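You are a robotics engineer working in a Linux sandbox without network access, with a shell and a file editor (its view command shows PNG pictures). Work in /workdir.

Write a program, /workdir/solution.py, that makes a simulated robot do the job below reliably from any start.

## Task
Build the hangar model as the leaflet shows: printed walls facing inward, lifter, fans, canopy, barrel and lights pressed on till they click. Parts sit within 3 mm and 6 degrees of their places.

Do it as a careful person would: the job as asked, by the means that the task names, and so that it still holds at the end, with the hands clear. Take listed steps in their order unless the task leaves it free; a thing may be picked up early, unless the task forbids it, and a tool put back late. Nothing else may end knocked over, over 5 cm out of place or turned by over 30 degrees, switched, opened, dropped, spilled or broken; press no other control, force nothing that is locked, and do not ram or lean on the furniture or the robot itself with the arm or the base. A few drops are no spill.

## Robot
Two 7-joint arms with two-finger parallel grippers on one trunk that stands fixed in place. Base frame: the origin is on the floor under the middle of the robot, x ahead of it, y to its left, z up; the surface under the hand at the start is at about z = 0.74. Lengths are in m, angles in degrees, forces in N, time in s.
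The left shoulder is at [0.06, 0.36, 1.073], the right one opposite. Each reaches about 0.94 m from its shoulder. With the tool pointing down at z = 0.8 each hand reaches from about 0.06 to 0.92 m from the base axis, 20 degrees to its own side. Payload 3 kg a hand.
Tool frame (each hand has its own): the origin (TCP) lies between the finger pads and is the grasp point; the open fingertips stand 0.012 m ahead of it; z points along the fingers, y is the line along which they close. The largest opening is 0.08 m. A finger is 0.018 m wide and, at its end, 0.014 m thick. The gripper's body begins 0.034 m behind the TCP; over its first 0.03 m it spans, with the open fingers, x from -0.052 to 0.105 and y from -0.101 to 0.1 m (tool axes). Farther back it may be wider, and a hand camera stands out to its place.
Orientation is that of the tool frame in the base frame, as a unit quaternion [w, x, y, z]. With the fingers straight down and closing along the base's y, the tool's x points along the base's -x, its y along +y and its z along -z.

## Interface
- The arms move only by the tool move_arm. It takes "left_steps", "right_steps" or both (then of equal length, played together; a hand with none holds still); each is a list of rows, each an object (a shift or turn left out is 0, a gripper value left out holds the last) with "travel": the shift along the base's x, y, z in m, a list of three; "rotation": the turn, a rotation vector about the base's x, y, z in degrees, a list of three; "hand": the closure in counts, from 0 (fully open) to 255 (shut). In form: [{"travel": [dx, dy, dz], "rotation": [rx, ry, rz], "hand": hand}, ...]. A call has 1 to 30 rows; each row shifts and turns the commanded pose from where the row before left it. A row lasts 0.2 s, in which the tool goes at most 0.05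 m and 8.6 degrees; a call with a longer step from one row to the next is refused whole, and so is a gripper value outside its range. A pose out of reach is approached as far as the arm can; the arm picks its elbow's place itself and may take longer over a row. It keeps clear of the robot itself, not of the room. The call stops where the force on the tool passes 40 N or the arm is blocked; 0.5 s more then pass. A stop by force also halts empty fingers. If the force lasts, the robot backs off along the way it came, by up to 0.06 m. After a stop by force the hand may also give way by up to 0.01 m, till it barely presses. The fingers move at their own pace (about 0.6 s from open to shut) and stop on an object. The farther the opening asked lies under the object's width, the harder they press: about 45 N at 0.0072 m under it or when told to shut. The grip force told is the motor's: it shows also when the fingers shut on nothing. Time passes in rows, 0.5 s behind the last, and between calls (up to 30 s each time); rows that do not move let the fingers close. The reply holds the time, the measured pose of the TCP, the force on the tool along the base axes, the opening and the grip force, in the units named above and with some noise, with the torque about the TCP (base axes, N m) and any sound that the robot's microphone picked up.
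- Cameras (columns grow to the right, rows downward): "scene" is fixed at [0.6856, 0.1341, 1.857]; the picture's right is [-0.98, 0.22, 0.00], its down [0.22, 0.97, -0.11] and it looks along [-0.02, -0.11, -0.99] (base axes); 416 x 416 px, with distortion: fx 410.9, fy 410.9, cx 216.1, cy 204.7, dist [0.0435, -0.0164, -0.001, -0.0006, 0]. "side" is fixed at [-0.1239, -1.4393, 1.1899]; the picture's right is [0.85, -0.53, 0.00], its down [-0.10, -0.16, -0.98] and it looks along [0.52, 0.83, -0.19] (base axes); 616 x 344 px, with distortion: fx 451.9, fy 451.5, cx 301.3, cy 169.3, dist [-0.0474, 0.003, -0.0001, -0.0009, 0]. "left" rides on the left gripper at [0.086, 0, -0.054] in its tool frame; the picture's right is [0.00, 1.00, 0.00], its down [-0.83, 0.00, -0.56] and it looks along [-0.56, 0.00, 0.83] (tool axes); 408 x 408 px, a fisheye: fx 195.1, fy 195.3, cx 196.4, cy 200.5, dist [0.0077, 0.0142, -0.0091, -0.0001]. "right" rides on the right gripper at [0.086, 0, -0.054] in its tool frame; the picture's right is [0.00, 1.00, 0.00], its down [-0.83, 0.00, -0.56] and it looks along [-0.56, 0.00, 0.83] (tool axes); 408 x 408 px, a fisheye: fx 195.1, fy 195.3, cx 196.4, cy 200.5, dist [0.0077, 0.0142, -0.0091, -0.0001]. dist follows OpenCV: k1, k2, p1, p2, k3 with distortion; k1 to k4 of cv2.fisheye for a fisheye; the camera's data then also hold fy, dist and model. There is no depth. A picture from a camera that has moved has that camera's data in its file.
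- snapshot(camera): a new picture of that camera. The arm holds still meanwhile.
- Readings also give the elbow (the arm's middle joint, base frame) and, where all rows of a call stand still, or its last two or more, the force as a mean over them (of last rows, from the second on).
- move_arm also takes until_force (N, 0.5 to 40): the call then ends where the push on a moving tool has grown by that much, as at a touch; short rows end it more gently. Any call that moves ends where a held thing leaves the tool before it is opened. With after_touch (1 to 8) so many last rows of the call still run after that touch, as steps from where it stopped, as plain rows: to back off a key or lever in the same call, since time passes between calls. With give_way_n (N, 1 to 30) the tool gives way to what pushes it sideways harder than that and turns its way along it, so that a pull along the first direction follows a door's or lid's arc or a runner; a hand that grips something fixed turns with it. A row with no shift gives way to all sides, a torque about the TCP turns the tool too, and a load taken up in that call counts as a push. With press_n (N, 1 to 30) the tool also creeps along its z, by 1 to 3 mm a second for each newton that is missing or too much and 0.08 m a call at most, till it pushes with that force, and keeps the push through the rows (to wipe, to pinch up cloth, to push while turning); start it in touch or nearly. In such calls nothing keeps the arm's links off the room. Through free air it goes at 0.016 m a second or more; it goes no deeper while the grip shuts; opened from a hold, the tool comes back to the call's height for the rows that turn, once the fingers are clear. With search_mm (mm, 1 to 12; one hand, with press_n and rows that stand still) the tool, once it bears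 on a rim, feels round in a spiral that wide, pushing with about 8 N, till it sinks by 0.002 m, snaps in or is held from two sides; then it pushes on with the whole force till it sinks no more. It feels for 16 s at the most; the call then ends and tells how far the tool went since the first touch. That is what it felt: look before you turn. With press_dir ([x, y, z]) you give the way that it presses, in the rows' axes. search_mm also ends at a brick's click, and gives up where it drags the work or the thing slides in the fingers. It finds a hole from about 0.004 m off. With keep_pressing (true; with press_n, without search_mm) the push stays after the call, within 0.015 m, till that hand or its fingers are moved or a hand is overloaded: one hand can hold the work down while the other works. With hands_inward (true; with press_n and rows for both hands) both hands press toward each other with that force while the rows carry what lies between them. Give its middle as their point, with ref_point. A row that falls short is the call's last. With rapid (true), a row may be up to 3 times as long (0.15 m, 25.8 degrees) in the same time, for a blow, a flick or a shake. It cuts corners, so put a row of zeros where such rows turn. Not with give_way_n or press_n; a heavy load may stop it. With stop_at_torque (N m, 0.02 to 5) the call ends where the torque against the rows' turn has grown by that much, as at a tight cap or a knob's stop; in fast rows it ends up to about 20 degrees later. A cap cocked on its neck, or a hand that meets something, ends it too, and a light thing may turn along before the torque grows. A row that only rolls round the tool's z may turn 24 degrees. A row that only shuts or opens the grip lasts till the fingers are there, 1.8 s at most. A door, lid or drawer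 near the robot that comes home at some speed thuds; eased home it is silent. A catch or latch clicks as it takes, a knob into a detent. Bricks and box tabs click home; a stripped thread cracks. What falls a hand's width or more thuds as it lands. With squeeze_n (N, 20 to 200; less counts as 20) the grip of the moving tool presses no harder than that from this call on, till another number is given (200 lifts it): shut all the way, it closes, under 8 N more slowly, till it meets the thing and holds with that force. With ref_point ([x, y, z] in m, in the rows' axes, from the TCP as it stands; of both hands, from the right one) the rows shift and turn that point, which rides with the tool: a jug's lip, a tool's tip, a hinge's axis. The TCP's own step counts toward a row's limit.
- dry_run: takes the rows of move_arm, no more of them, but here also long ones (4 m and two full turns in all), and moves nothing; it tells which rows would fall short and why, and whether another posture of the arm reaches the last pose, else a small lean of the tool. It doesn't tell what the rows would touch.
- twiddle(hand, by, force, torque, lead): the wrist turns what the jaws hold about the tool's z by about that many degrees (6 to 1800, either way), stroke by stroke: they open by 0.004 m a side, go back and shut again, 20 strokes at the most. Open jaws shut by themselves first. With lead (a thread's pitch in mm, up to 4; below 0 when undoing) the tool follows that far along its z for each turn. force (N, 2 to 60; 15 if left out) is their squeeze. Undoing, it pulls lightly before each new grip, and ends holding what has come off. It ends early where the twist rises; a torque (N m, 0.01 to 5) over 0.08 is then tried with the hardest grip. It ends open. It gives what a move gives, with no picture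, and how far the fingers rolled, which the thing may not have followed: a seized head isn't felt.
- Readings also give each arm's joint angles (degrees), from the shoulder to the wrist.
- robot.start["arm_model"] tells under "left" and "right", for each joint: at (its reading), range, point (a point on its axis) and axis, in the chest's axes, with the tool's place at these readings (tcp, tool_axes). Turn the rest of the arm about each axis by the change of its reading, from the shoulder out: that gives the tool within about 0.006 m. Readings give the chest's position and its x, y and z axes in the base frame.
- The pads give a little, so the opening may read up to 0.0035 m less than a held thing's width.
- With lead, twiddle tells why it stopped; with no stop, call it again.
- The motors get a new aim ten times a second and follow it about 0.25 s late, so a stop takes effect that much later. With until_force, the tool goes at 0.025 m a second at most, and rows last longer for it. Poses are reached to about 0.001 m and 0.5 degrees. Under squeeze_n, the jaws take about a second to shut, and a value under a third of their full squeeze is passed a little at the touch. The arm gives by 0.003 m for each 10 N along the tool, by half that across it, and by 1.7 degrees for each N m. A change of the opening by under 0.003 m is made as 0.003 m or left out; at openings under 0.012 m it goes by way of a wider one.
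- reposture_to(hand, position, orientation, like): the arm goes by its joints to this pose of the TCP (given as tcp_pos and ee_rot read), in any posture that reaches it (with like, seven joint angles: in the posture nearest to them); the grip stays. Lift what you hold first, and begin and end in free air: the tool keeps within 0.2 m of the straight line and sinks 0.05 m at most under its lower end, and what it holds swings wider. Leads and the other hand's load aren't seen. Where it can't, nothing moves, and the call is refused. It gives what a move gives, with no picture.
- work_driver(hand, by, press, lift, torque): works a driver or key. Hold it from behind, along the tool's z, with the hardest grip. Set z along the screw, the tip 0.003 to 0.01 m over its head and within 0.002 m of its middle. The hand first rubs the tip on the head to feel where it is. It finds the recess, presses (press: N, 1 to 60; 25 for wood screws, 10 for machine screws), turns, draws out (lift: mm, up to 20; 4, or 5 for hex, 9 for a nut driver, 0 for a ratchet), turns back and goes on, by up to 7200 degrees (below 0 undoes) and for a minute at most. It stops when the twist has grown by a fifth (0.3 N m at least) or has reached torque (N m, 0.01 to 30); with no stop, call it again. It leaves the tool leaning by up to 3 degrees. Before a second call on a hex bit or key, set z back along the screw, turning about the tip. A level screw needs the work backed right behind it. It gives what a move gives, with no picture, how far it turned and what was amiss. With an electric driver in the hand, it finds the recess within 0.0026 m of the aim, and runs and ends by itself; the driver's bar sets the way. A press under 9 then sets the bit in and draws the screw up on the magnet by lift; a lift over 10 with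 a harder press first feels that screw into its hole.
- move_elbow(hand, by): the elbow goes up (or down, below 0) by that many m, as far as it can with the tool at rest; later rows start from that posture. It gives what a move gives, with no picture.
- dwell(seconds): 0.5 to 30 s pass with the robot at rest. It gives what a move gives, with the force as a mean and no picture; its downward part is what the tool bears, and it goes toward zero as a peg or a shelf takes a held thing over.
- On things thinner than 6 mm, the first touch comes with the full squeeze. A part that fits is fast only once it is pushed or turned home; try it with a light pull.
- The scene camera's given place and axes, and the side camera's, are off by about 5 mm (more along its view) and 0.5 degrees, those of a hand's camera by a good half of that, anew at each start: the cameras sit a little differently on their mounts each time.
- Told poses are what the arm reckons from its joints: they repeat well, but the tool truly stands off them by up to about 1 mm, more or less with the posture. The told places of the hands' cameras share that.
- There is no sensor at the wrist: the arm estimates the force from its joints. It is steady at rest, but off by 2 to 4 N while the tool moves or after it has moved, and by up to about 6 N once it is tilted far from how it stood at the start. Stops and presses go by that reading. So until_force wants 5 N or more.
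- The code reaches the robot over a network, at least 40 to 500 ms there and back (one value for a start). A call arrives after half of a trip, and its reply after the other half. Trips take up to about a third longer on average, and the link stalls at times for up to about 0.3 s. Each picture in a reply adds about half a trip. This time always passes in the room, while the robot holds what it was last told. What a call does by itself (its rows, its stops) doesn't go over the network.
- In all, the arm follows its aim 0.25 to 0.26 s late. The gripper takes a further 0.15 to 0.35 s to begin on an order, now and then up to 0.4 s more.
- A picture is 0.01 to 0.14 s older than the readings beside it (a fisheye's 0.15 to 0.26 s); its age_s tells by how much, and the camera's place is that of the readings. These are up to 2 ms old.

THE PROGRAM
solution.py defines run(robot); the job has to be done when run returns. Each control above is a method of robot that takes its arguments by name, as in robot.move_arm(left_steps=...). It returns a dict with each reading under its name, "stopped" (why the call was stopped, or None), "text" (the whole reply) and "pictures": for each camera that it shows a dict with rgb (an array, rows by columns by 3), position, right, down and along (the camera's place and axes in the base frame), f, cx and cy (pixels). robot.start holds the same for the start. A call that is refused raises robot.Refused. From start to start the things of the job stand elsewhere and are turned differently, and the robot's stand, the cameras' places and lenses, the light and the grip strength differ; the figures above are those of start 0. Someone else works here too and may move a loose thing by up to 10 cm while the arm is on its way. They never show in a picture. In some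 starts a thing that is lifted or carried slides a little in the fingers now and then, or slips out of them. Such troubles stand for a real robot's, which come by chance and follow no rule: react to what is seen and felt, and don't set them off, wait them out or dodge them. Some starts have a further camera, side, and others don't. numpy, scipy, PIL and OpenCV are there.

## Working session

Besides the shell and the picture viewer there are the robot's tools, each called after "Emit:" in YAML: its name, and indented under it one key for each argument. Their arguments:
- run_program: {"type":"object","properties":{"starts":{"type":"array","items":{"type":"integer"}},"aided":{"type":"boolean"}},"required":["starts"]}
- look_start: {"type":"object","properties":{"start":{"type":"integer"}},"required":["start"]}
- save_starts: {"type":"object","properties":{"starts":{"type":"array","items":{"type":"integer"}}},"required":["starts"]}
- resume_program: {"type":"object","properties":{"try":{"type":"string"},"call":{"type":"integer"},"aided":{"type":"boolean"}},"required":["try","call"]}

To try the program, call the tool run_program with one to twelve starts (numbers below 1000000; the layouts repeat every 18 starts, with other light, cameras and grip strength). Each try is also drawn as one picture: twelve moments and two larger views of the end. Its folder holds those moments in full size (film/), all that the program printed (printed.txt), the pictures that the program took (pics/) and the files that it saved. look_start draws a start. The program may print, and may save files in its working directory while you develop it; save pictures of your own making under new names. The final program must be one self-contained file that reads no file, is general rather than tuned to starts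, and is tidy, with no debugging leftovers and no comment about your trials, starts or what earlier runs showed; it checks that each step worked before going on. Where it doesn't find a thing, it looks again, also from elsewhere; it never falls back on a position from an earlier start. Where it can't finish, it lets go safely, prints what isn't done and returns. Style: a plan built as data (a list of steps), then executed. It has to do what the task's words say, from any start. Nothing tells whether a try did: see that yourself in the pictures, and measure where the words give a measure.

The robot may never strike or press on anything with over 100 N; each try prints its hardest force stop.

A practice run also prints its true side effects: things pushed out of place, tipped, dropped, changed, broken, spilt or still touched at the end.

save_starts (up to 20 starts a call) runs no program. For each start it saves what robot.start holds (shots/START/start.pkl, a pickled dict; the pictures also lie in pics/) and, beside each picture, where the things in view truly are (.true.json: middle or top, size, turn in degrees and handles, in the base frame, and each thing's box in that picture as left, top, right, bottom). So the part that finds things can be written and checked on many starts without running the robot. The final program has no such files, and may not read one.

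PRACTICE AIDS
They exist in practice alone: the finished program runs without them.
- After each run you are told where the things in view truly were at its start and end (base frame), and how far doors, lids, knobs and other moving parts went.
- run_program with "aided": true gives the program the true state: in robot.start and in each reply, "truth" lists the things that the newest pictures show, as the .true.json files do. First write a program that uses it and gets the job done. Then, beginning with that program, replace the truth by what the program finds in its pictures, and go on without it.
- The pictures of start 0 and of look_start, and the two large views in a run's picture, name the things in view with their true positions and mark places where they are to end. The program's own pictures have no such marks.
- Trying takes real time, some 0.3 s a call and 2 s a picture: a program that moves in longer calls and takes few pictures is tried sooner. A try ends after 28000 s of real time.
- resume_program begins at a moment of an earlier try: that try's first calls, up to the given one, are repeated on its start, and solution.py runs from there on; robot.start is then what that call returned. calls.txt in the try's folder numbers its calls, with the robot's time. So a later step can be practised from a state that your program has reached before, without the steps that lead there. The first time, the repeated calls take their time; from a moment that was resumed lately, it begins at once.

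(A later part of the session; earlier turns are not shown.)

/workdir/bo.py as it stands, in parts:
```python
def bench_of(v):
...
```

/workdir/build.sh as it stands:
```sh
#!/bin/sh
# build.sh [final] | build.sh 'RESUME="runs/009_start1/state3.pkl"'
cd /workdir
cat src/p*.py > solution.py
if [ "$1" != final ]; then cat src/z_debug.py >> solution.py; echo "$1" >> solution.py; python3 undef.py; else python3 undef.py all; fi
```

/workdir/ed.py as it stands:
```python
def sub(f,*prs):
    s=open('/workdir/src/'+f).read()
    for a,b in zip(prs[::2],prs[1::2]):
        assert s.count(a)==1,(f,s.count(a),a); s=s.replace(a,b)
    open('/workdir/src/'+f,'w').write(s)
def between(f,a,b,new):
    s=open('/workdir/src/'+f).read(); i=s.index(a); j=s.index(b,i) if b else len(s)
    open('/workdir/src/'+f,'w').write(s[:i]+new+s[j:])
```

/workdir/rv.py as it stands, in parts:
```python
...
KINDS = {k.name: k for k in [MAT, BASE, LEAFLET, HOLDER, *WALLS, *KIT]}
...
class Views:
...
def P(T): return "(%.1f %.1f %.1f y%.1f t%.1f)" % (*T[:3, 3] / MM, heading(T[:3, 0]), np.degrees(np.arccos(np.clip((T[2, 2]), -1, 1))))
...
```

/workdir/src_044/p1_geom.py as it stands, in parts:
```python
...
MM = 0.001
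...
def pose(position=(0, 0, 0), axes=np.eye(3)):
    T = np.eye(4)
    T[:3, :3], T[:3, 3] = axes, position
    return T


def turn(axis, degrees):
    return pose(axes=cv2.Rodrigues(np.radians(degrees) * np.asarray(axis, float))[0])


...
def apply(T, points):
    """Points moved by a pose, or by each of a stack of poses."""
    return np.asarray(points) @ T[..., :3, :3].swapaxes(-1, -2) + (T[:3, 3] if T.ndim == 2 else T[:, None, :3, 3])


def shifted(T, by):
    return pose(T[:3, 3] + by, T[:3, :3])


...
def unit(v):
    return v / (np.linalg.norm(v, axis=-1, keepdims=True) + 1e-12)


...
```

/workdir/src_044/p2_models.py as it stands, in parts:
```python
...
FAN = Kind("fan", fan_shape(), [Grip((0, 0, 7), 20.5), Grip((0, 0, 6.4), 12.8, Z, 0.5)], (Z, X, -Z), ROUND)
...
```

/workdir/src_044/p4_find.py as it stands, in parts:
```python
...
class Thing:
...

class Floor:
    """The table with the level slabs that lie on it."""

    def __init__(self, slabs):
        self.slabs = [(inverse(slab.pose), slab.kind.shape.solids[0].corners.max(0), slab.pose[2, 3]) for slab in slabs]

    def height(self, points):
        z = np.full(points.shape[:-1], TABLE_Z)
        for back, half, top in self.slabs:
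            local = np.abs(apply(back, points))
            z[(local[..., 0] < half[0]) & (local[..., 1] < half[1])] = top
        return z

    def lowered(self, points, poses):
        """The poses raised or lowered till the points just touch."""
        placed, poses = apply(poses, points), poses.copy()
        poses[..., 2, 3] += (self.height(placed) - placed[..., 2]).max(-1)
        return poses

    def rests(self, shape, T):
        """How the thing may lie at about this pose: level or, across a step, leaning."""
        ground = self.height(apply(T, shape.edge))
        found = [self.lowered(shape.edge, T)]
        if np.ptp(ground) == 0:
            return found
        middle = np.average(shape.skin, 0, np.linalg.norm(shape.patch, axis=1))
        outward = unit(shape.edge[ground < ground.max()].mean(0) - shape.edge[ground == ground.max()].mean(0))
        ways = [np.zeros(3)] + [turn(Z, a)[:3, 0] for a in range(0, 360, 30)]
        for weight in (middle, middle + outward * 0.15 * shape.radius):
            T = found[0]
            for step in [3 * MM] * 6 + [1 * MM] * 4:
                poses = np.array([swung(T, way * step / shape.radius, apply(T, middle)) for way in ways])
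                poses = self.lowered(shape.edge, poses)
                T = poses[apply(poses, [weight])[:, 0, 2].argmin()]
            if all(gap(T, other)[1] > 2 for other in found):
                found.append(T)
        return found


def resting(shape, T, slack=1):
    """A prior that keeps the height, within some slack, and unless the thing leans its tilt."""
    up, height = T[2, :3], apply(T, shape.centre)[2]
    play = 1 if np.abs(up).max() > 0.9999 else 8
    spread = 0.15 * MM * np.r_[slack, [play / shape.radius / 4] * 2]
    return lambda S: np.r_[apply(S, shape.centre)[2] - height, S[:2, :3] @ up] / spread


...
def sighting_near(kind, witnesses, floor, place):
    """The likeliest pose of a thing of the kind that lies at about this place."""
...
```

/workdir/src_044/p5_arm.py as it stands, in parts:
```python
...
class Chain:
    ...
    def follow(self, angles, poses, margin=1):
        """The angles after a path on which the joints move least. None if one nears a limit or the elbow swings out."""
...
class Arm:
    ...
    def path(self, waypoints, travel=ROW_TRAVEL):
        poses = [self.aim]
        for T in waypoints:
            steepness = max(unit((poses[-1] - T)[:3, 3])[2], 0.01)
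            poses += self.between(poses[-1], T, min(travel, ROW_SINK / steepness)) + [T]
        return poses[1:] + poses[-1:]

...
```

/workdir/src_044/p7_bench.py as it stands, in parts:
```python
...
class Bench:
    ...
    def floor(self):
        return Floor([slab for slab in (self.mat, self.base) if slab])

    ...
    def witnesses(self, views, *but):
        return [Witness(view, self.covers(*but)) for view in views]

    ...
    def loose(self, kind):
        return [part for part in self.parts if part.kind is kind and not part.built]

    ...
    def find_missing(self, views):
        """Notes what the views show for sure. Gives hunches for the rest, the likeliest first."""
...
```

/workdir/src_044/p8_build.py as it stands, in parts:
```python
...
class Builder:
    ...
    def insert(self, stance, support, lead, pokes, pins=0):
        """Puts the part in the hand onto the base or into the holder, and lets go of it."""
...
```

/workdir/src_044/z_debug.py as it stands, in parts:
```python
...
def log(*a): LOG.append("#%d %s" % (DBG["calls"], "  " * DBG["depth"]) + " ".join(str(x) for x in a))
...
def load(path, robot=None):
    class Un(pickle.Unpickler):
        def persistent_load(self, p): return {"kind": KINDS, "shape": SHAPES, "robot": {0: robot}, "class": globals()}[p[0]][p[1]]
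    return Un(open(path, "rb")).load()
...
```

View /workdir/v/a.png

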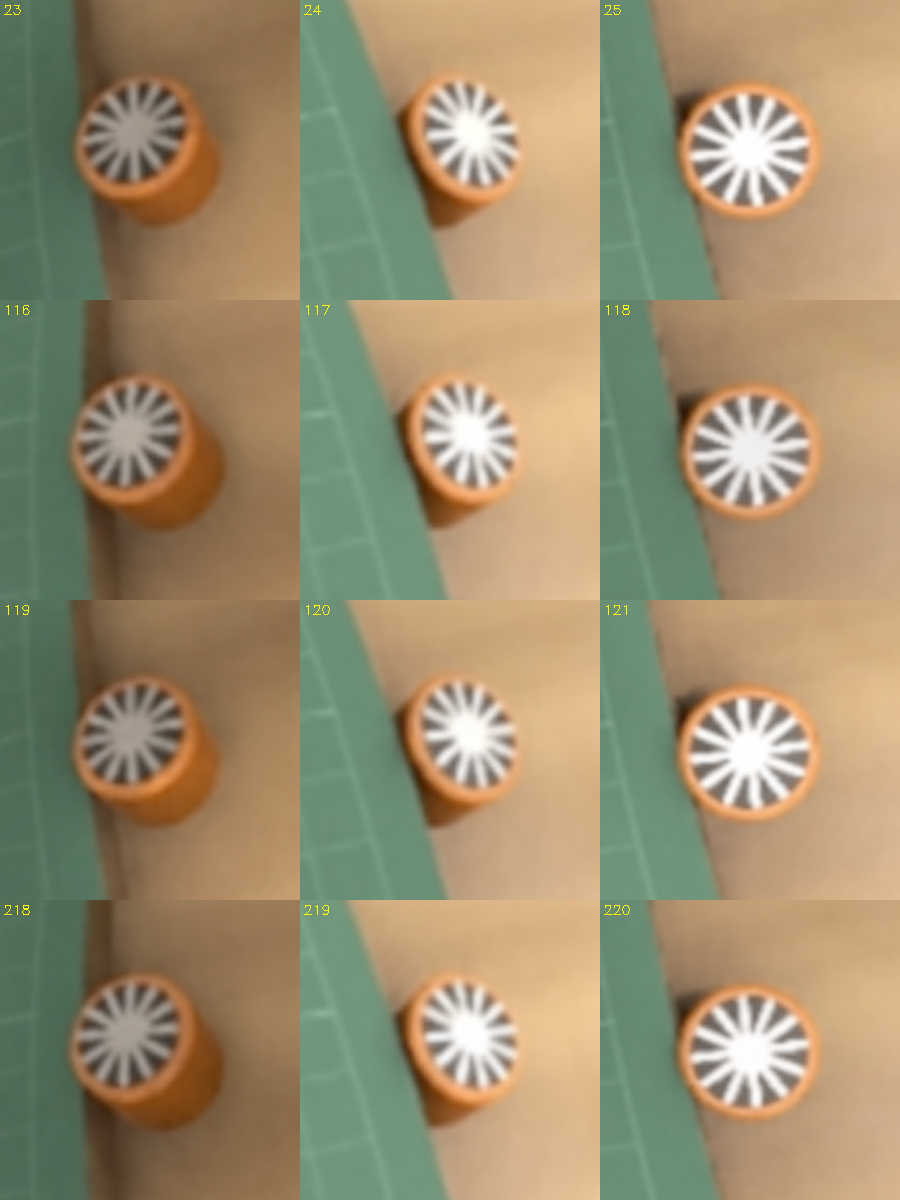

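```bash
cd /workdir && cat > t85.py <<'EOF'
exec(open('rv.py').read()); exec(open('bo.py').read())
import time
V=Views('047_start163')
for ks in ((23,24,25),(116,117,118),(119,120,121),(215,216,217),(218,219,220)):
    views=[V[k] for k in ks]; b=bench_of(views[-1])
    b.parts=[p for p in b.parts if not (p.kind is FAN and np.linalg.norm(p.centre-(0.604,-0.5,0.747))<0.02)]
    part=Thing(FAN,pose((0.603,-0.4993,0.74)))
    s=sighting_near(FAN,b.witnesses(views,part),b.floor,part.centre)
    print(ks,P(s.pose),'%.2f %.2f'%(s.paint,s.edges),b.follow(part,views),P(part.pose))
for a,e in ((29,43),(73,86),(86,100),(101,113),(123,137),(141,153),(157,171)):
    views=[V[k] for k in range(a,e)]; b=bench_of(views[-1]); n=len(b.parts)
    h=b.find_missing(views)
    print(a,[P(p.pose) for p in b.parts[n:]],[P(p.pose) for p in h[:3]])
EOF
python3 t85.py; python3 - <<'EOF'
import sys; sys.path.insert(0,'/workdir')
from ed import *
sub('p4_find.py','''        """How the thing may lie at about this pose: level or, across a step, leaning."""
        ground = self.height(apply(T, shape.edge))
        found = [self.lowered(shape.edge, T)]
        if np.ptp(ground) == 0:
            return found
''','''        """How the thing may lie at about this pose: level or, at a step, on top of it, leaning or close beside it."""
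        ground = self.height(apply(T, shape.edge))
        found = [self.lowered(shape.edge, T)]
        if np.ptp(ground) == 0:
            return found
        below = ground < ground.max()
''','''        outward = unit(shape.edge[ground < ground.max()].mean(0) - shape.edge[ground == ground.max()].mean(0))
''','''        outward = unit(shape.edge[below].mean(0) - shape.edge[~below].mean(0))
''','''                found.append(T)
        return found
''','''                found.append(T)
        return found + [shifted(found[0], -Z * np.ptp(ground))] * int(below.mean() > 0.6)
''')
EOF
echo ---; python3 t85.py
```

```text
(23, 24, 25) (602.7 -500.2 741.6 y58.9 t7.3) 0.37 0.44 True (706.6 -501.5 740.0 y21.3 t0.0)
(116, 117, 118) (604.9 -501.4 741.6 y45.7 t8.4) 0.30 0.44 True (604.9 -501.4 741.6 y45.7 t8.4)
(119, 120, 121) (603.2 -495.0 745.9 y64.6 t35.3) 0.16 0.32 True (604.5 -501.2 741.4 y18.7 t7.0)
(215, 216, 217) (603.4 -495.5 744.6 y109.9 t27.7) 0.21 0.32 True (604.7 -501.1 741.0 y34.5 t7.0)
(218, 219, 220) (604.2 -501.5 741.2 y41.2 t6.6) 0.30 0.45 True (604.2 -501.5 741.2 y41.2 t6.6)
29 ['(601.4 -501.8 743.3 y174.5 t12.4)'] ['(601.4 -501.8 743.3 y174.5 t12.4)']
73 [] ['(604.4 -502.1 746.7 y32.6 t24.8)']
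86 [] ['(599.5 -503.3 746.9 y-164.3 t27.8)']
101 [] ['(870.2 139.5 750.4 y-117.5 t90.0)']
123 [] ['(601.1 -502.5 746.4 y156.2 t16.2)']
141 [] []
157 [] []
---
(23, 24, 25) (604.1 -500.2 740.2 y66.2 t0.0) 0.35 0.58 True (604.1 -500.2 740.2 y66.2 t0.0)
(116, 117, 118) (603.9 -500.3 740.2 y47.5 t0.0) 0.30 0.59 True (603.9 -500.3 740.2 y47.5 t0.0)
(119, 120, 121) (603.9 -500.1 740.2 y64.5 t0.0) 0.33 0.58 True (603.9 -500.1 740.2 y64.5 t0.0)
(215, 216, 217) (603.9 -500.2 740.2 y93.8 t0.0) 0.32 0.59 True (603.9 -500.2 740.2 y93.8 t0.0)
(218, 219, 220) (603.9 -500.1 740.2 y54.8 t0.0) 0.31 0.57 True (603.9 -500.1 740.2 y54.8 t0.0)
29 ['(603.3 -500.0 740.1 y-179.4 t0.0)'] ['(603.3 -500.0 740.1 y-179.4 t0.0)']
73 [] []
86 ['(603.5 -499.7 740.1 y-169.2 t0.0)'] ['(603.5 -499.7 740.1 y-169.2 t0.0)']
101 [] ['(603.5 -499.7 740.0 y-27.3 t0.0)', '(870.2 139.5 750.4 y-117.5 t90.0)']
123 ['(603.8 -500.0 740.0 y-179.9 t0.0)'] ['(603.8 -500.0 740.0 y-179.9 t0.0)']
141 [] ['(602.7 -497.7 740.0 y5.9 t0.0)']
157 [] []
```

```bash
cd /workdir && cp src_044/p4_find.py src/p4_find.py && python3 - <<'EOF'
import sys; sys.path.insert(0,'/workdir')
from ed import *
sub('p4_find.py','''level or, across a step, leaning."""''','''level or, at a step, on top of it, close beside it or leaning."""''',
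'''        ways = [np.zeros(3)] + [turn(Z, a)[:3, 0] for a in range(0, 360, 30)]
''','''        if np.ptp(self.height(apply(T, shape.edge + outward * 4 * MM))) == 0:
            found.append(shifted(found[0], -Z * np.ptp(ground)))
        ways = [np.zeros(3)] + [turn(Z, a)[:3, 0] for a in range(0, 360, 30)]
''')
EOF
python3 t85.py; cat t28.py; cat t30.py; cat dev.py | head -12; ls runs | cut -c1-3 | uniq -c | tail -25 | tr '\n' ' '
```

```text
(23, 24, 25) (604.1 -500.2 740.2 y66.2 t0.0) 0.35 0.58 True (604.1 -500.2 740.2 y66.2 t0.0)
(116, 117, 118) (603.9 -500.3 740.2 y47.5 t0.0) 0.30 0.59 True (603.9 -500.3 740.2 y47.5 t0.0)
(119, 120, 121) (603.9 -500.1 740.2 y64.5 t0.0) 0.33 0.58 True (603.9 -500.1 740.2 y64.5 t0.0)
(215, 216, 217) (603.9 -500.2 740.2 y93.8 t0.0) 0.32 0.59 True (603.9 -500.2 740.2 y93.8 t0.0)
(218, 219, 220) (603.9 -500.1 740.2 y54.8 t0.0) 0.31 0.57 True (603.9 -500.1 740.2 y54.8 t0.0)
29 ['(603.3 -500.0 740.1 y-179.4 t0.0)'] ['(603.3 -500.0 740.1 y-179.4 t0.0)']
73 [] []
86 ['(603.5 -499.7 740.1 y-169.2 t0.0)'] ['(603.5 -499.7 740.1 y-169.2 t0.0)']
101 [] ['(603.5 -499.7 740.0 y-27.3 t0.0)', '(870.2 139.5 750.4 y-117.5 t90.0)']
123 ['(603.8 -500.0 740.0 y-179.9 t0.0)'] ['(603.8 -500.0 740.0 y-179.9 t0.0)']
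141 [] ['(602.7 -497.7 740.0 y5.9 t0.0)']
157 [] []
# regression: locate on logged study triples vs truth
exec(open('t23.py').read().split("if __name__=='__main__':\n")[0])
import re,time
def bench_of(v):
    b=Bench([T for k,T,_ in v.things if k is BASE][0])
    for k,T,bu in v.things:
        t=Thing(k,T.copy(),bu)
        if k is MAT: b.mat=t
        elif k is LEAFLET: b.leaflet=t
        elif k is HOLDER: b.holder=t
        elif k is not BASE: b.parts.append(t)
    return b
if __name__=='__main__':
 for pat in sys.argv[1:]:
  for d in sorted(glob.glob('runs/'+pat)):
    if not os.path.exists(d+'/views.pkl'): continue
    V=Views(os.path.basename(d)); out=[]; seen=set()
    for m in re.finditer(r'(?:locate|follow) (\w+)\((\S+) (\S+) (\S+) .*\[v(\d+) v(\d+) v(\d+)\]',open(d+'/log.txt').read()):
        kd=KINDS[m[1]]; p=np.float64(m.groups()[1:4])*MM; vs=[V[int(k)] for k in m.groups()[4:]]
        key=(m[1],*np.int32(p[:2]*40))
        if key in seen: continue
        seen.add(key)
        b=bench_of(vs[0]); part=min(b.loose(kd),key=lambda t:np.linalg.norm(t.pose[:3,3]-p)); t0=time.time()
        s=sighting_near(kd,b.witnesses(vs,part),b.floor,part.centre)
        if s is NO_SIGHTING: out.append(m[1][:3]+' none'); continue
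        t=true_of(vs[0],kd,part.centre)
        if not t: continue
        out.append('%s v%s e%.1f t%.0f/%d p%.2f s%.2f'%(m[1][:3],m[5],np.linalg.norm(apply(s.pose,kd.shape.centre)-t['centre'])/MM,np.degrees(np.arccos(np.clip(s.pose[2,2],-1,1))),t['tilt'],s.paint,s.edges)+(' h%.2f/%.2f'%(socket_evidence(vs,s.pose),socket_evidence(vs,swung(s.pose,np.pi*s.pose[:3,0],apply(s.pose,kd.shape.centre)))) if kd in (BARREL,FAN) else '')+(' %.0fs'%(time.time()-t0) if time.time()-t0>3 else ''))
    print(d[5:],' | '.join(out),flush=True)
# survey regression on logged runs
exec(open('t28.py').read().split("if __name__=='__main__':\n for")[0])
_s=sightings
REC=[]
def sightings(kind,*a,**k):
    r=_s(kind,*a,**k); REC.extend((kind,x) for x in r); return r
for pat in sys.argv[1:]:
  for d in sorted(glob.glob('runs/'+pat)):
    if not os.path.exists(d+'/views.pkl'): continue
    V=Views(os.path.basename(d)); st=sorted(glob.glob(d+'/state0_*.pkl'))
    if not st: continue
    B=load(st[0]); arms={a.hand:a for a in B.arms}; vs=[]
    for h in HANDS:
        ks=[k for k in range(len(V)) if V.raw[k]['hand']==h]
        cal=[k for k in ks if V.raw[k]['tag']=='calibrate']; sw=[k for k in ks if k>cal[-1]][:6 if d>="runs/020" else 4]
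        for k in cal[::2]+sw:
            v=V[k]; v.pose=v.tool@arms[h].mount; v.grey=arms[h].grey; vs.append(v)
    b=Bench(B.bench.base.pose); REC.clear(); t0=time.time(); b.find_missing(vs)
    out=[d[5:],'%.0fs'%(time.time()-t0),'miss',[k.name for k in b.missing()]]
    for kd,s in REC:
        c=apply(s.pose,kd.shape.centre); ts=[t for t in (true_of(v,kd,c) for v in vs) if t]
        e=min([np.linalg.norm(t['centre']-c)/MM for t in ts]+[999]); used=any(p.pose is s.pose for p in b.parts)
        if (used and (e>4 or s.quality<1.2)) or (e>25 and s.convincing and not any(map(Thing(kd,s.pose).overlaps,b.parts))): out.append('\n    %s e%.0f p%.2f s%.2f %s %s'%(kd.name,e,s.paint,s.edges,P(s.pose),'USED' if used else ''))
    print(*out,flush=True)
import resource; print('MB',resource.getrusage(resource.RUSAGE_SELF).ru_maxrss//1024)
import glob,json,sys,os
for _f in sorted(glob.glob('/workdir/src/p*.py')): exec(compile(open(_f).read(),_f,'exec'))
np.set_printoptions(precision=4,suppress=True,linewidth=170)
from rect import grid,gam
def pic(path):
    path=path.replace('.png','')
    d=json.load(open(path+'.json')); d['rgb']=cv2.imread(path+'.png')[:,:,::-1].copy(); return d
def overlay(view,shape,T,size=440,reach=1.5,pad=10,g=0.7,label=None):
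    px=view.project(apply(T,shape.corners)); lo=np.maximum(px.min(0)-pad,0); hi=np.minimum(px.max(0)+pad,view.rgb.shape[1::-1])
    c=(lo+hi)/2; s=size/max((hi-lo).max(),10)
    M=np.array([[s,0,size/2-s*c[0]],[0,s,size/2-s*c[1]]])
    if view.fisheye: M=np.array([[-s,0,size/2+s*c[0]],[0,-s,size/2+s*c[1]]])
      1 023       1 024       7 025       1 026       1 027       1 028       4 029       5 030       7 031       7 032       7 033       7 034       7 035       7 036       1 037       1 038       1 039       7 040       7 041       1 042       1 043       7 044       6 045       1 046       1 047 
```

```bash
cd /workdir && cat > t86.py <<'EOF'
# old vs new Floor.rests on logged study triples of parts near the mat's edge
exec(open('rv.py').read()); exec(open('bo.py').read())
import re,sys
ns=dict(globals()); src=open('src_044/p4_find.py').read()
exec(src[src.index('class Floor'):src.index('def resting')],ns)
old,new=ns['Floor'].rests,Floor.rests
TN={'rail':'rail','lifter':'hull','pillar':'pillar','fan':'fan','light':'light','barrel':'barrel','canopy':'canopy'}
n=same=0
for pat in sys.argv[1:]:
  for d in sorted(glob.glob('runs/'+pat)):
    if not os.path.exists(d+'/views.pkl'): continue
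    try: V=Views(os.path.basename(d))
    except Exception as e: print(d,'unreadable'); continue
    seen=set()
    for m in re.finditer(r'follow (\w+)\((\S+) (\S+) (\S+) .*\[v(\d+) v(\d+) v(\d+)\]',open(d+'/log.txt').read()):
        if m[1] not in TN or int(m[7])>=len(V): continue
        kd=KINDS[m[1]]; p=np.float64(m.groups()[1:4])*MM; key=(m[1],*np.int32(p[:2]*40))
        if key in seen: continue
        seen.add(key); vs=[V[int(k)] for k in m.groups()[4:]]; b=bench_of(vs[0])
        c=[t for t in b.loose(kd) if np.linalg.norm(t.pose[:3,3]-p)<2*MM]
        part=c[0] if c else Thing(kd,pose(p))
        ring=part.centre+np.array([turn(Z,a)[:3,0] for a in range(0,360,30)])*(kd.shape.radius+0.008)
        if np.ptp(b.floor.height(ring))==0: continue
        r=[]
        for f in (old,new):
            Floor.rests=f; r.append(sighting_near(kd,b.witnesses(vs,part),b.floor,part.centre))
        n+=1
        if np.allclose(r[0].pose,r[1].pose,atol=1e-4): same+=1; continue
        ts=[t for v in vs for t in (v.truth or []) if TN[m[1]] in t['name']]
        t=min(ts,key=lambda t:np.linalg.norm(part.centre-t['centre'])) if ts else None
        print(d[5:],m[1],'v'+m[5],*['e%.1f t%.0f p%.2f s%.2f |'%(np.linalg.norm(apply(s.pose,kd.shape.centre)-t['centre'])/MM if t else -1,np.degrees(np.arccos(np.clip(s.pose[2,2],-1,1))),s.paint,s.edges) for s in r],t and t['tilt'],flush=True)
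print('cases',n,'same',same)
EOF
(timeout 570 python3 t86.py '019*' '02*' '030*' '031*' > /tmp/r1.txt 2>&1 &) ; timeout 570 python3 t86.py '032*' '033*' '034*' '035*' '036*' '04[0-4]*' > /tmp/r2.txt 2>&1; sleep 2; cat /tmp/r1.txt /tmp/r2.txt | cut -c1-170
```

```text
031_start88 pillar v119 e19.6 t90 p0.55 s0.57 | e0.6 t90 p0.83 s0.82 | 90
cases 57 same 56
032_start91 fan v26 e1.3 t10 p0.42 s0.37 | e0.7 t0 p0.43 s0.55 | 1
033_start91 fan v26 e4.4 t35 p0.24 s0.28 | e0.7 t0 p0.43 s0.57 | 1
035_start116 pillar v180 e1.5 t2 p0.69 s0.62 | e0.7 t0 p0.69 s0.77 | 0
035_start118 light v23 e1.8 t84 p0.61 s0.44 | e1.0 t90 p0.73 s0.56 | 90
036_start124 pillar v101 e-1.0 t81 p0.76 s0.36 | e-1.0 t90 p0.85 s0.83 | None
036_start127 fan v29 e-1.0 t1 p0.42 s0.50 | e-1.0 t0 p0.41 s0.56 | None
036_start127 fan v71 e-1.0 t6 p0.44 s0.44 | e-1.0 t0 p0.41 s0.60 | None
040_start134 pillar v121 e1.3 t1 p0.71 s0.63 | e0.7 t0 p0.71 s0.76 | 0
```

```bash
cd /workdir && ls shots | sort -n | tr '\n' ' '; grep -l "true.json" t*.py; cat t78.py | head -30; df -h . | tail -1
```

```text
0 1 2 3 4 5 6 7 8 9 10 11 12 13 14 15 16 17 tt.py
# tilted rail: find, then plan
exec(open('rv.py').read()); exec(open('bo.py').read())
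import sys,time,os,re
def St(x): return "%s%s c%.1f"%(x.arm.hand[0],P(x.tool@turn(Y,180)),x.cost) if x.arm else 'none'
def Tr(x): return "T%.1f %s > %s %s"%(x.cost,St(x.pick),St(x.place),x.final) if x.pick else "NONE"
ims=[]
if not os.path.exists('v/rails.pkl'):
    out={}
    for r,ks in (('035_start119',(250,251,252)),('035_start120',(280,281,282)),('035_start121',(258,259,260))):
        V=Views(r); views=[V[k] for k in ks]; b=bench_of(views[-1]); c=[p for p in b.parts if p.kind is RAIL]
        m=re.search(r'follow rail\((\S+) (\S+) (\S+) y(\S+) \S+ \[v%d'%ks[0],open(rundir(r)+'/log.txt').read())
        part=Thing(RAIL,pose(np.array([float(x) for x in m.groups()[:3]])*MM)@turn(Z,float(m[4]))); b.parts=[p for p in b.parts if p.kind is not RAIL]
        b.follow(part,views); out[r]=part.pose; ims+=[whole(v,400) for v in views[:2]]
    pickle.dump(out,open('v/rails.pkl','wb')); save(ims,2)
for r,T in pickle.load(open('v/rails.pkl','rb')).items():
    B=load(glob.glob(rundir(r)+'/state14_*.pkl')[0]); b=B.bench; rail=b.loose(RAIL)[0]; rail.pose=T; B.doubts=[]
    goal=b.base.pose@PLAN[14].place; t0=time.time(); pl=B.planner(rail,goal)
    print(r,P(T),'up-in-part',np.round(T[2,:3],2),len(pl.candidates(T)[1]),Tr(pl.next_transfer(T)),'%.0fs'%(time.time()-t0))
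/dev/vda        252G  9.2G   72G  12% /
```

Emit:
save_starts:
  starts: [300,301,302,303,304,305,306,307,308,309,310,311,312,313,314,315,316,317,318,319]

```text
shots/300: start.pkl, pics/000_scene.true.json, pics/000_right.true.json, pics/000_left.true.json, pics/000_side.true.json
shots/301: start.pkl, pics/000_scene.true.json, pics/000_right.true.json, pics/000_left.true.json, pics/000_side.true.json
shots/302: start.pkl, pics/000_scene.true.json, pics/000_right.true.json, pics/000_left.true.json, pics/000_side.true.json
shots/303: start.pkl, pics/000_scene.true.json, pics/000_right.true.json, pics/000_left.true.json, pics/000_side.true.json
shots/304: start.pkl, pics/000_scene.true.json, pics/000_right.true.json, pics/000_left.true.json, pics/000_side.true.json
shots/305: start.pkl, pics/000_scene.true.json, pics/000_right.true.json, pics/000_left.true.json, pics/000_side.true.json
shots/306: start.pkl, pics/000_scene.true.json, pics/000_right.true.json, pics/000_left.true.json, pics/000_side.true.json
shots/307: start.pkl, pics/000_scene.true.json, pics/000_right.true.json, pics/000_left.true.json, pics/000_side.true.json
shots/308: start.pkl, pics/000_scene.true.json, pics/000_right.true.json, pics/000_left.true.json, pics/000_side.true.json
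shots/309: start.pkl, pics/000_scene.true.json, pics/000_right.true.json, pics/000_left.true.json, pics/000_side.true.json
shots/310: start.pkl, pics/000_scene.true.json, pics/000_right.true.json, pics/000_left.true.json, pics/000_side.true.json
shots/311: start.pkl, pics/000_scene.true.json, pics/000_right.true.json, pics/000_left.true.json, pics/000_side.true.json
shots/312: start.pkl, pics/000_scene.true.json, pics/000_right.true.json, pics/000_left.true.json, pics/000_side.true.json
shots/313: start.pkl, pics/000_scene.true.json, pics/000_right.true.json, pics/000_left.true.json, pics/000_side.true.json
shots/314: start.pkl, pics/000_scene.true.json, pics/000_right.true.json, pics/000_left.true.json, pics/000_side.true.json
shots/315: start.pkl, pics/000_scene.true.json, pics/000_right.true.json, pics/000_left.true.json, pics/000_side.true.json
shots/316: start.pkl, pics/000_scene.true.json, pics/000_right.true.json, pics/000_left.true.json, pics/000_side.true.json
shots/317: start.pkl, pics/000_scene.true.json, pics/000_right.true.json, pics/000_left.true.json, pics/000_side.true.json
shots/318: start.pkl, pics/000_scene.true.json, pics/000_right.true.json, pics/000_left.true.json, pics/000_side.true.json
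shots/319: start.pkl, pics/000_scene.true.json, pics/000_right.true.json, pics/000_left.true.json, pics/000_side.true.json
```

Emit:
save_starts:
  starts: [320,321,322,323,324,325,326,327,328,329,330,331,332,333,334,335,336,337,338,339]

```text
shots/320: start.pkl, pics/000_scene.true.json, pics/000_right.true.json, pics/000_left.true.json, pics/000_side.true.json
shots/321: start.pkl, pics/000_scene.true.json, pics/000_right.true.json, pics/000_left.true.json, pics/000_side.true.json
shots/322: start.pkl, pics/000_scene.true.json, pics/000_right.true.json, pics/000_left.true.json, pics/000_side.true.json
shots/323: start.pkl, pics/000_scene.true.json, pics/000_right.true.json, pics/000_left.true.json, pics/000_side.true.json
shots/324: start.pkl, pics/000_scene.true.json, pics/000_right.true.json, pics/000_left.true.json, pics/000_side.true.json
shots/325: start.pkl, pics/000_scene.true.json, pics/000_right.true.json, pics/000_left.true.json, pics/000_side.true.json
shots/326: start.pkl, pics/000_scene.true.json, pics/000_right.true.json, pics/000_left.true.json, pics/000_side.true.json
shots/327: start.pkl, pics/000_scene.true.json, pics/000_right.true.json, pics/000_left.true.json, pics/000_side.true.json
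shots/328: start.pkl, pics/000_scene.true.json, pics/000_right.true.json, pics/000_left.true.json, pics/000_side.true.json
shots/329: start.pkl, pics/000_scene.true.json, pics/000_right.true.json, pics/000_left.true.json, pics/000_side.true.json
shots/330: start.pkl, pics/000_scene.true.json, pics/000_right.true.json, pics/000_left.true.json, pics/000_side.true.json
shots/331: start.pkl, pics/000_scene.true.json, pics/000_right.true.json, pics/000_left.true.json, pics/000_side.true.json
shots/332: start.pkl, pics/000_scene.true.json, pics/000_right.true.json, pics/000_left.true.json, pics/000_side.true.json
shots/333: start.pkl, pics/000_scene.true.json, pics/000_right.true.json, pics/000_left.true.json, pics/000_side.true.json
shots/334: start.pkl, pics/000_scene.true.json, pics/000_right.true.json, pics/000_left.true.json, pics/000_side.true.json
shots/335: start.pkl, pics/000_scene.true.json, pics/000_right.true.json, pics/000_left.true.json, pics/000_side.true.json
shots/336: start.pkl, pics/000_scene.true.json, pics/000_right.true.json, pics/000_left.true.json, pics/000_side.true.json
shots/337: start.pkl, pics/000_scene.true.json, pics/000_right.true.json, pics/000_left.true.json, pics/000_side.true.json
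shots/338: start.pkl, pics/000_scene.true.json, pics/000_right.true.json, pics/000_left.true.json, pics/000_side.true.json
shots/339: start.pkl, pics/000_scene.true.json, pics/000_right.true.json, pics/000_left.true.json, pics/000_side.true.json
```

Emit:
save_starts:
  starts: [340,341,342,343,344,345,346,347,348,349,350,351,352,353,354,355,356,357,358,359]

```text
shots/340: start.pkl, pics/000_scene.true.json, pics/000_right.true.json, pics/000_left.true.json, pics/000_side.true.json
shots/341: start.pkl, pics/000_scene.true.json, pics/000_right.true.json, pics/000_left.true.json, pics/000_side.true.json
shots/342: start.pkl, pics/000_scene.true.json, pics/000_right.true.json, pics/000_left.true.json, pics/000_side.true.json
shots/343: start.pkl, pics/000_scene.true.json, pics/000_right.true.json, pics/000_left.true.json, pics/000_side.true.json
shots/344: start.pkl, pics/000_scene.true.json, pics/000_right.true.json, pics/000_left.true.json, pics/000_side.true.json
shots/345: start.pkl, pics/000_scene.true.json, pics/000_right.true.json, pics/000_left.true.json, pics/000_side.true.json
shots/346: start.pkl, pics/000_scene.true.json, pics/000_right.true.json, pics/000_left.true.json, pics/000_side.true.json
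shots/347: start.pkl, pics/000_scene.true.json, pics/000_right.true.json, pics/000_left.true.json, pics/000_side.true.json
shots/348: start.pkl, pics/000_scene.true.json, pics/000_right.true.json, pics/000_left.true.json, pics/000_side.true.json
shots/349: start.pkl, pics/000_scene.true.json, pics/000_right.true.json, pics/000_left.true.json, pics/000_side.true.json
shots/350: start.pkl, pics/000_scene.true.json, pics/000_right.true.json, pics/000_left.true.json, pics/000_side.true.json
shots/351: start.pkl, pics/000_scene.true.json, pics/000_right.true.json, pics/000_left.true.json, pics/000_side.true.json
shots/352: start.pkl, pics/000_scene.true.json, pics/000_right.true.json, pics/000_left.true.json, pics/000_side.true.json
shots/353: start.pkl, pics/000_scene.true.json, pics/000_right.true.json, pics/000_left.true.json, pics/000_side.true.json
shots/354: start.pkl, pics/000_scene.true.json, pics/000_right.true.json, pics/000_left.true.json, pics/000_side.true.json
shots/355: start.pkl, pics/000_scene.true.json, pics/000_right.true.json, pics/000_left.true.json, pics/000_side.true.json
shots/356: start.pkl, pics/000_scene.true.json, pics/000_right.true.json, pics/000_left.true.json, pics/000_side.true.json
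shots/357: start.pkl, pics/000_scene.true.json, pics/000_right.true.json, pics/000_left.true.json, pics/000_side.true.json
shots/358: start.pkl, pics/000_scene.true.json, pics/000_right.true.json, pics/000_left.true.json, pics/000_side.true.json
shots/359: start.pkl, pics/000_scene.true.json, pics/000_right.true.json, pics/000_left.true.json, pics/000_side.true.json
```

```bash
cd /workdir && cat > t87.py <<'EOF'
# odd initial poses in saved starts
import json,glob,sys,numpy as np
B={}
for ls,p in (((0,6,9),(.713,.06)),((1,10,12,14),(.663,-.09)),((2,4,11,15),(.663,-.04)),((3,),(.713,-.04)),((5,13),(.763,.01)),((7,8,16,17),(.663,.01))):
    for l in ls: B[l]=np.array(p)
for s in range(int(sys.argv[1]),int(sys.argv[2])):
    ts={}
    for f in glob.glob(f'shots/{s}/pics/*.true.json'):
        d=json.load(open(f)); d=d if isinstance(d,list) else d.get('things',d.get('truth'))
        for t in d: ts[(t['name'],*t['centre'])]=t
    b=B[s%18]; out=[]
    ts=[t for t in ts.values() if any(w in t['name'] for w in ('pillar','rail','light','hull','canopy','barrel','fan'))]
    for t in ts:
        c=np.array(t['centre']); r=c[:2]-b; n=t['name'].split()[-1]; tilt=t['tilt']; why=[]
        if min(abs(tilt-k) for k in (0,90,180))>2: why.append('t%d'%tilt)
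        if tilt>150: why.append('down')
        reach=min(np.linalg.norm(c[:2]-(0.06,y)) for y in (.36,-.36))
        if reach>0.83: why.append('far%.2f'%reach)
        if c[0]<0.45: why.append('near%.2f'%c[0])
        if abs(r[1])>0.5: why.append('side%.2f'%r[1])
        if r[0]>0.09 and abs(r[1])<0.25: why.append('behind')
        if abs(r[0])<0.08 and abs(r[1])<0.115: why.append('onbase')
        if t.get('foot_top_z',[0.75])[0]>0.753: why.append('high%.3f'%t['foot_top_z'][0])
        if why: out.append(n+':'+','.join(why))
    if out: print(s,s%18,len(ts),' '.join(out))
EOF
python3 t87.py 300 360
```

```text
301 13 12 pillar:far0.85
302 14 12 hull:t10 fan:t85
303 15 12 pillar:behind canopy:t31 barrel:t68
304 16 12 barrel:side-0.51
306 0 12 pillar:far0.86 rail:t5,far0.85
308 2 12 barrel:t111
309 3 12 hull:t15 barrel:down
310 4 12 fan:t85
312 6 12 pillar:behind rail:t7 hull:t10
314 8 12 canopy:t30
315 9 12 rail:t6 barrel:side-0.51
317 11 12 pillar:behind rail:t6 hull:t13
319 13 12 pillar:far0.85
320 14 12 hull:t10 fan:t85
321 15 12 pillar:behind canopy:t31 barrel:t68
322 16 12 barrel:side-0.51
324 0 12 pillar:far0.86 rail:t5,far0.85
326 2 12 barrel:t111
327 3 12 hull:t15 barrel:down
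328 4 12 fan:t85
330 6 12 pillar:behind rail:t7 hull:t10
332 8 12 canopy:t30
333 9 12 rail:t6 barrel:side-0.51
335 11 12 pillar:behind rail:t6 hull:t13
337 13 12 pillar:far0.85
338 14 12 hull:t10 fan:t85
339 15 12 pillar:behind canopy:t31 barrel:t68
340 16 12 barrel:side-0.51
342 0 12 pillar:far0.86 rail:t5,far0.85
344 2 12 barrel:t111
345 3 12 hull:t15 barrel:down
346 4 12 fan:t85
348 6 12 pillar:behind rail:t7 hull:t10
350 8 12 canopy:t30
351 9 12 rail:t6 barrel:side-0.51
353 11 12 pillar:behind rail:t6 hull:t13
355 13 12 pillar:far0.85
356 14 12 hull:t10 fan:t85
357 15 12 pillar:behind canopy:t31 barrel:t68
358 16 12 barrel:side-0.51
```

```bash
cd /workdir && rm -rf shots/3?? && ./build.sh
```

```text
(no output)
```

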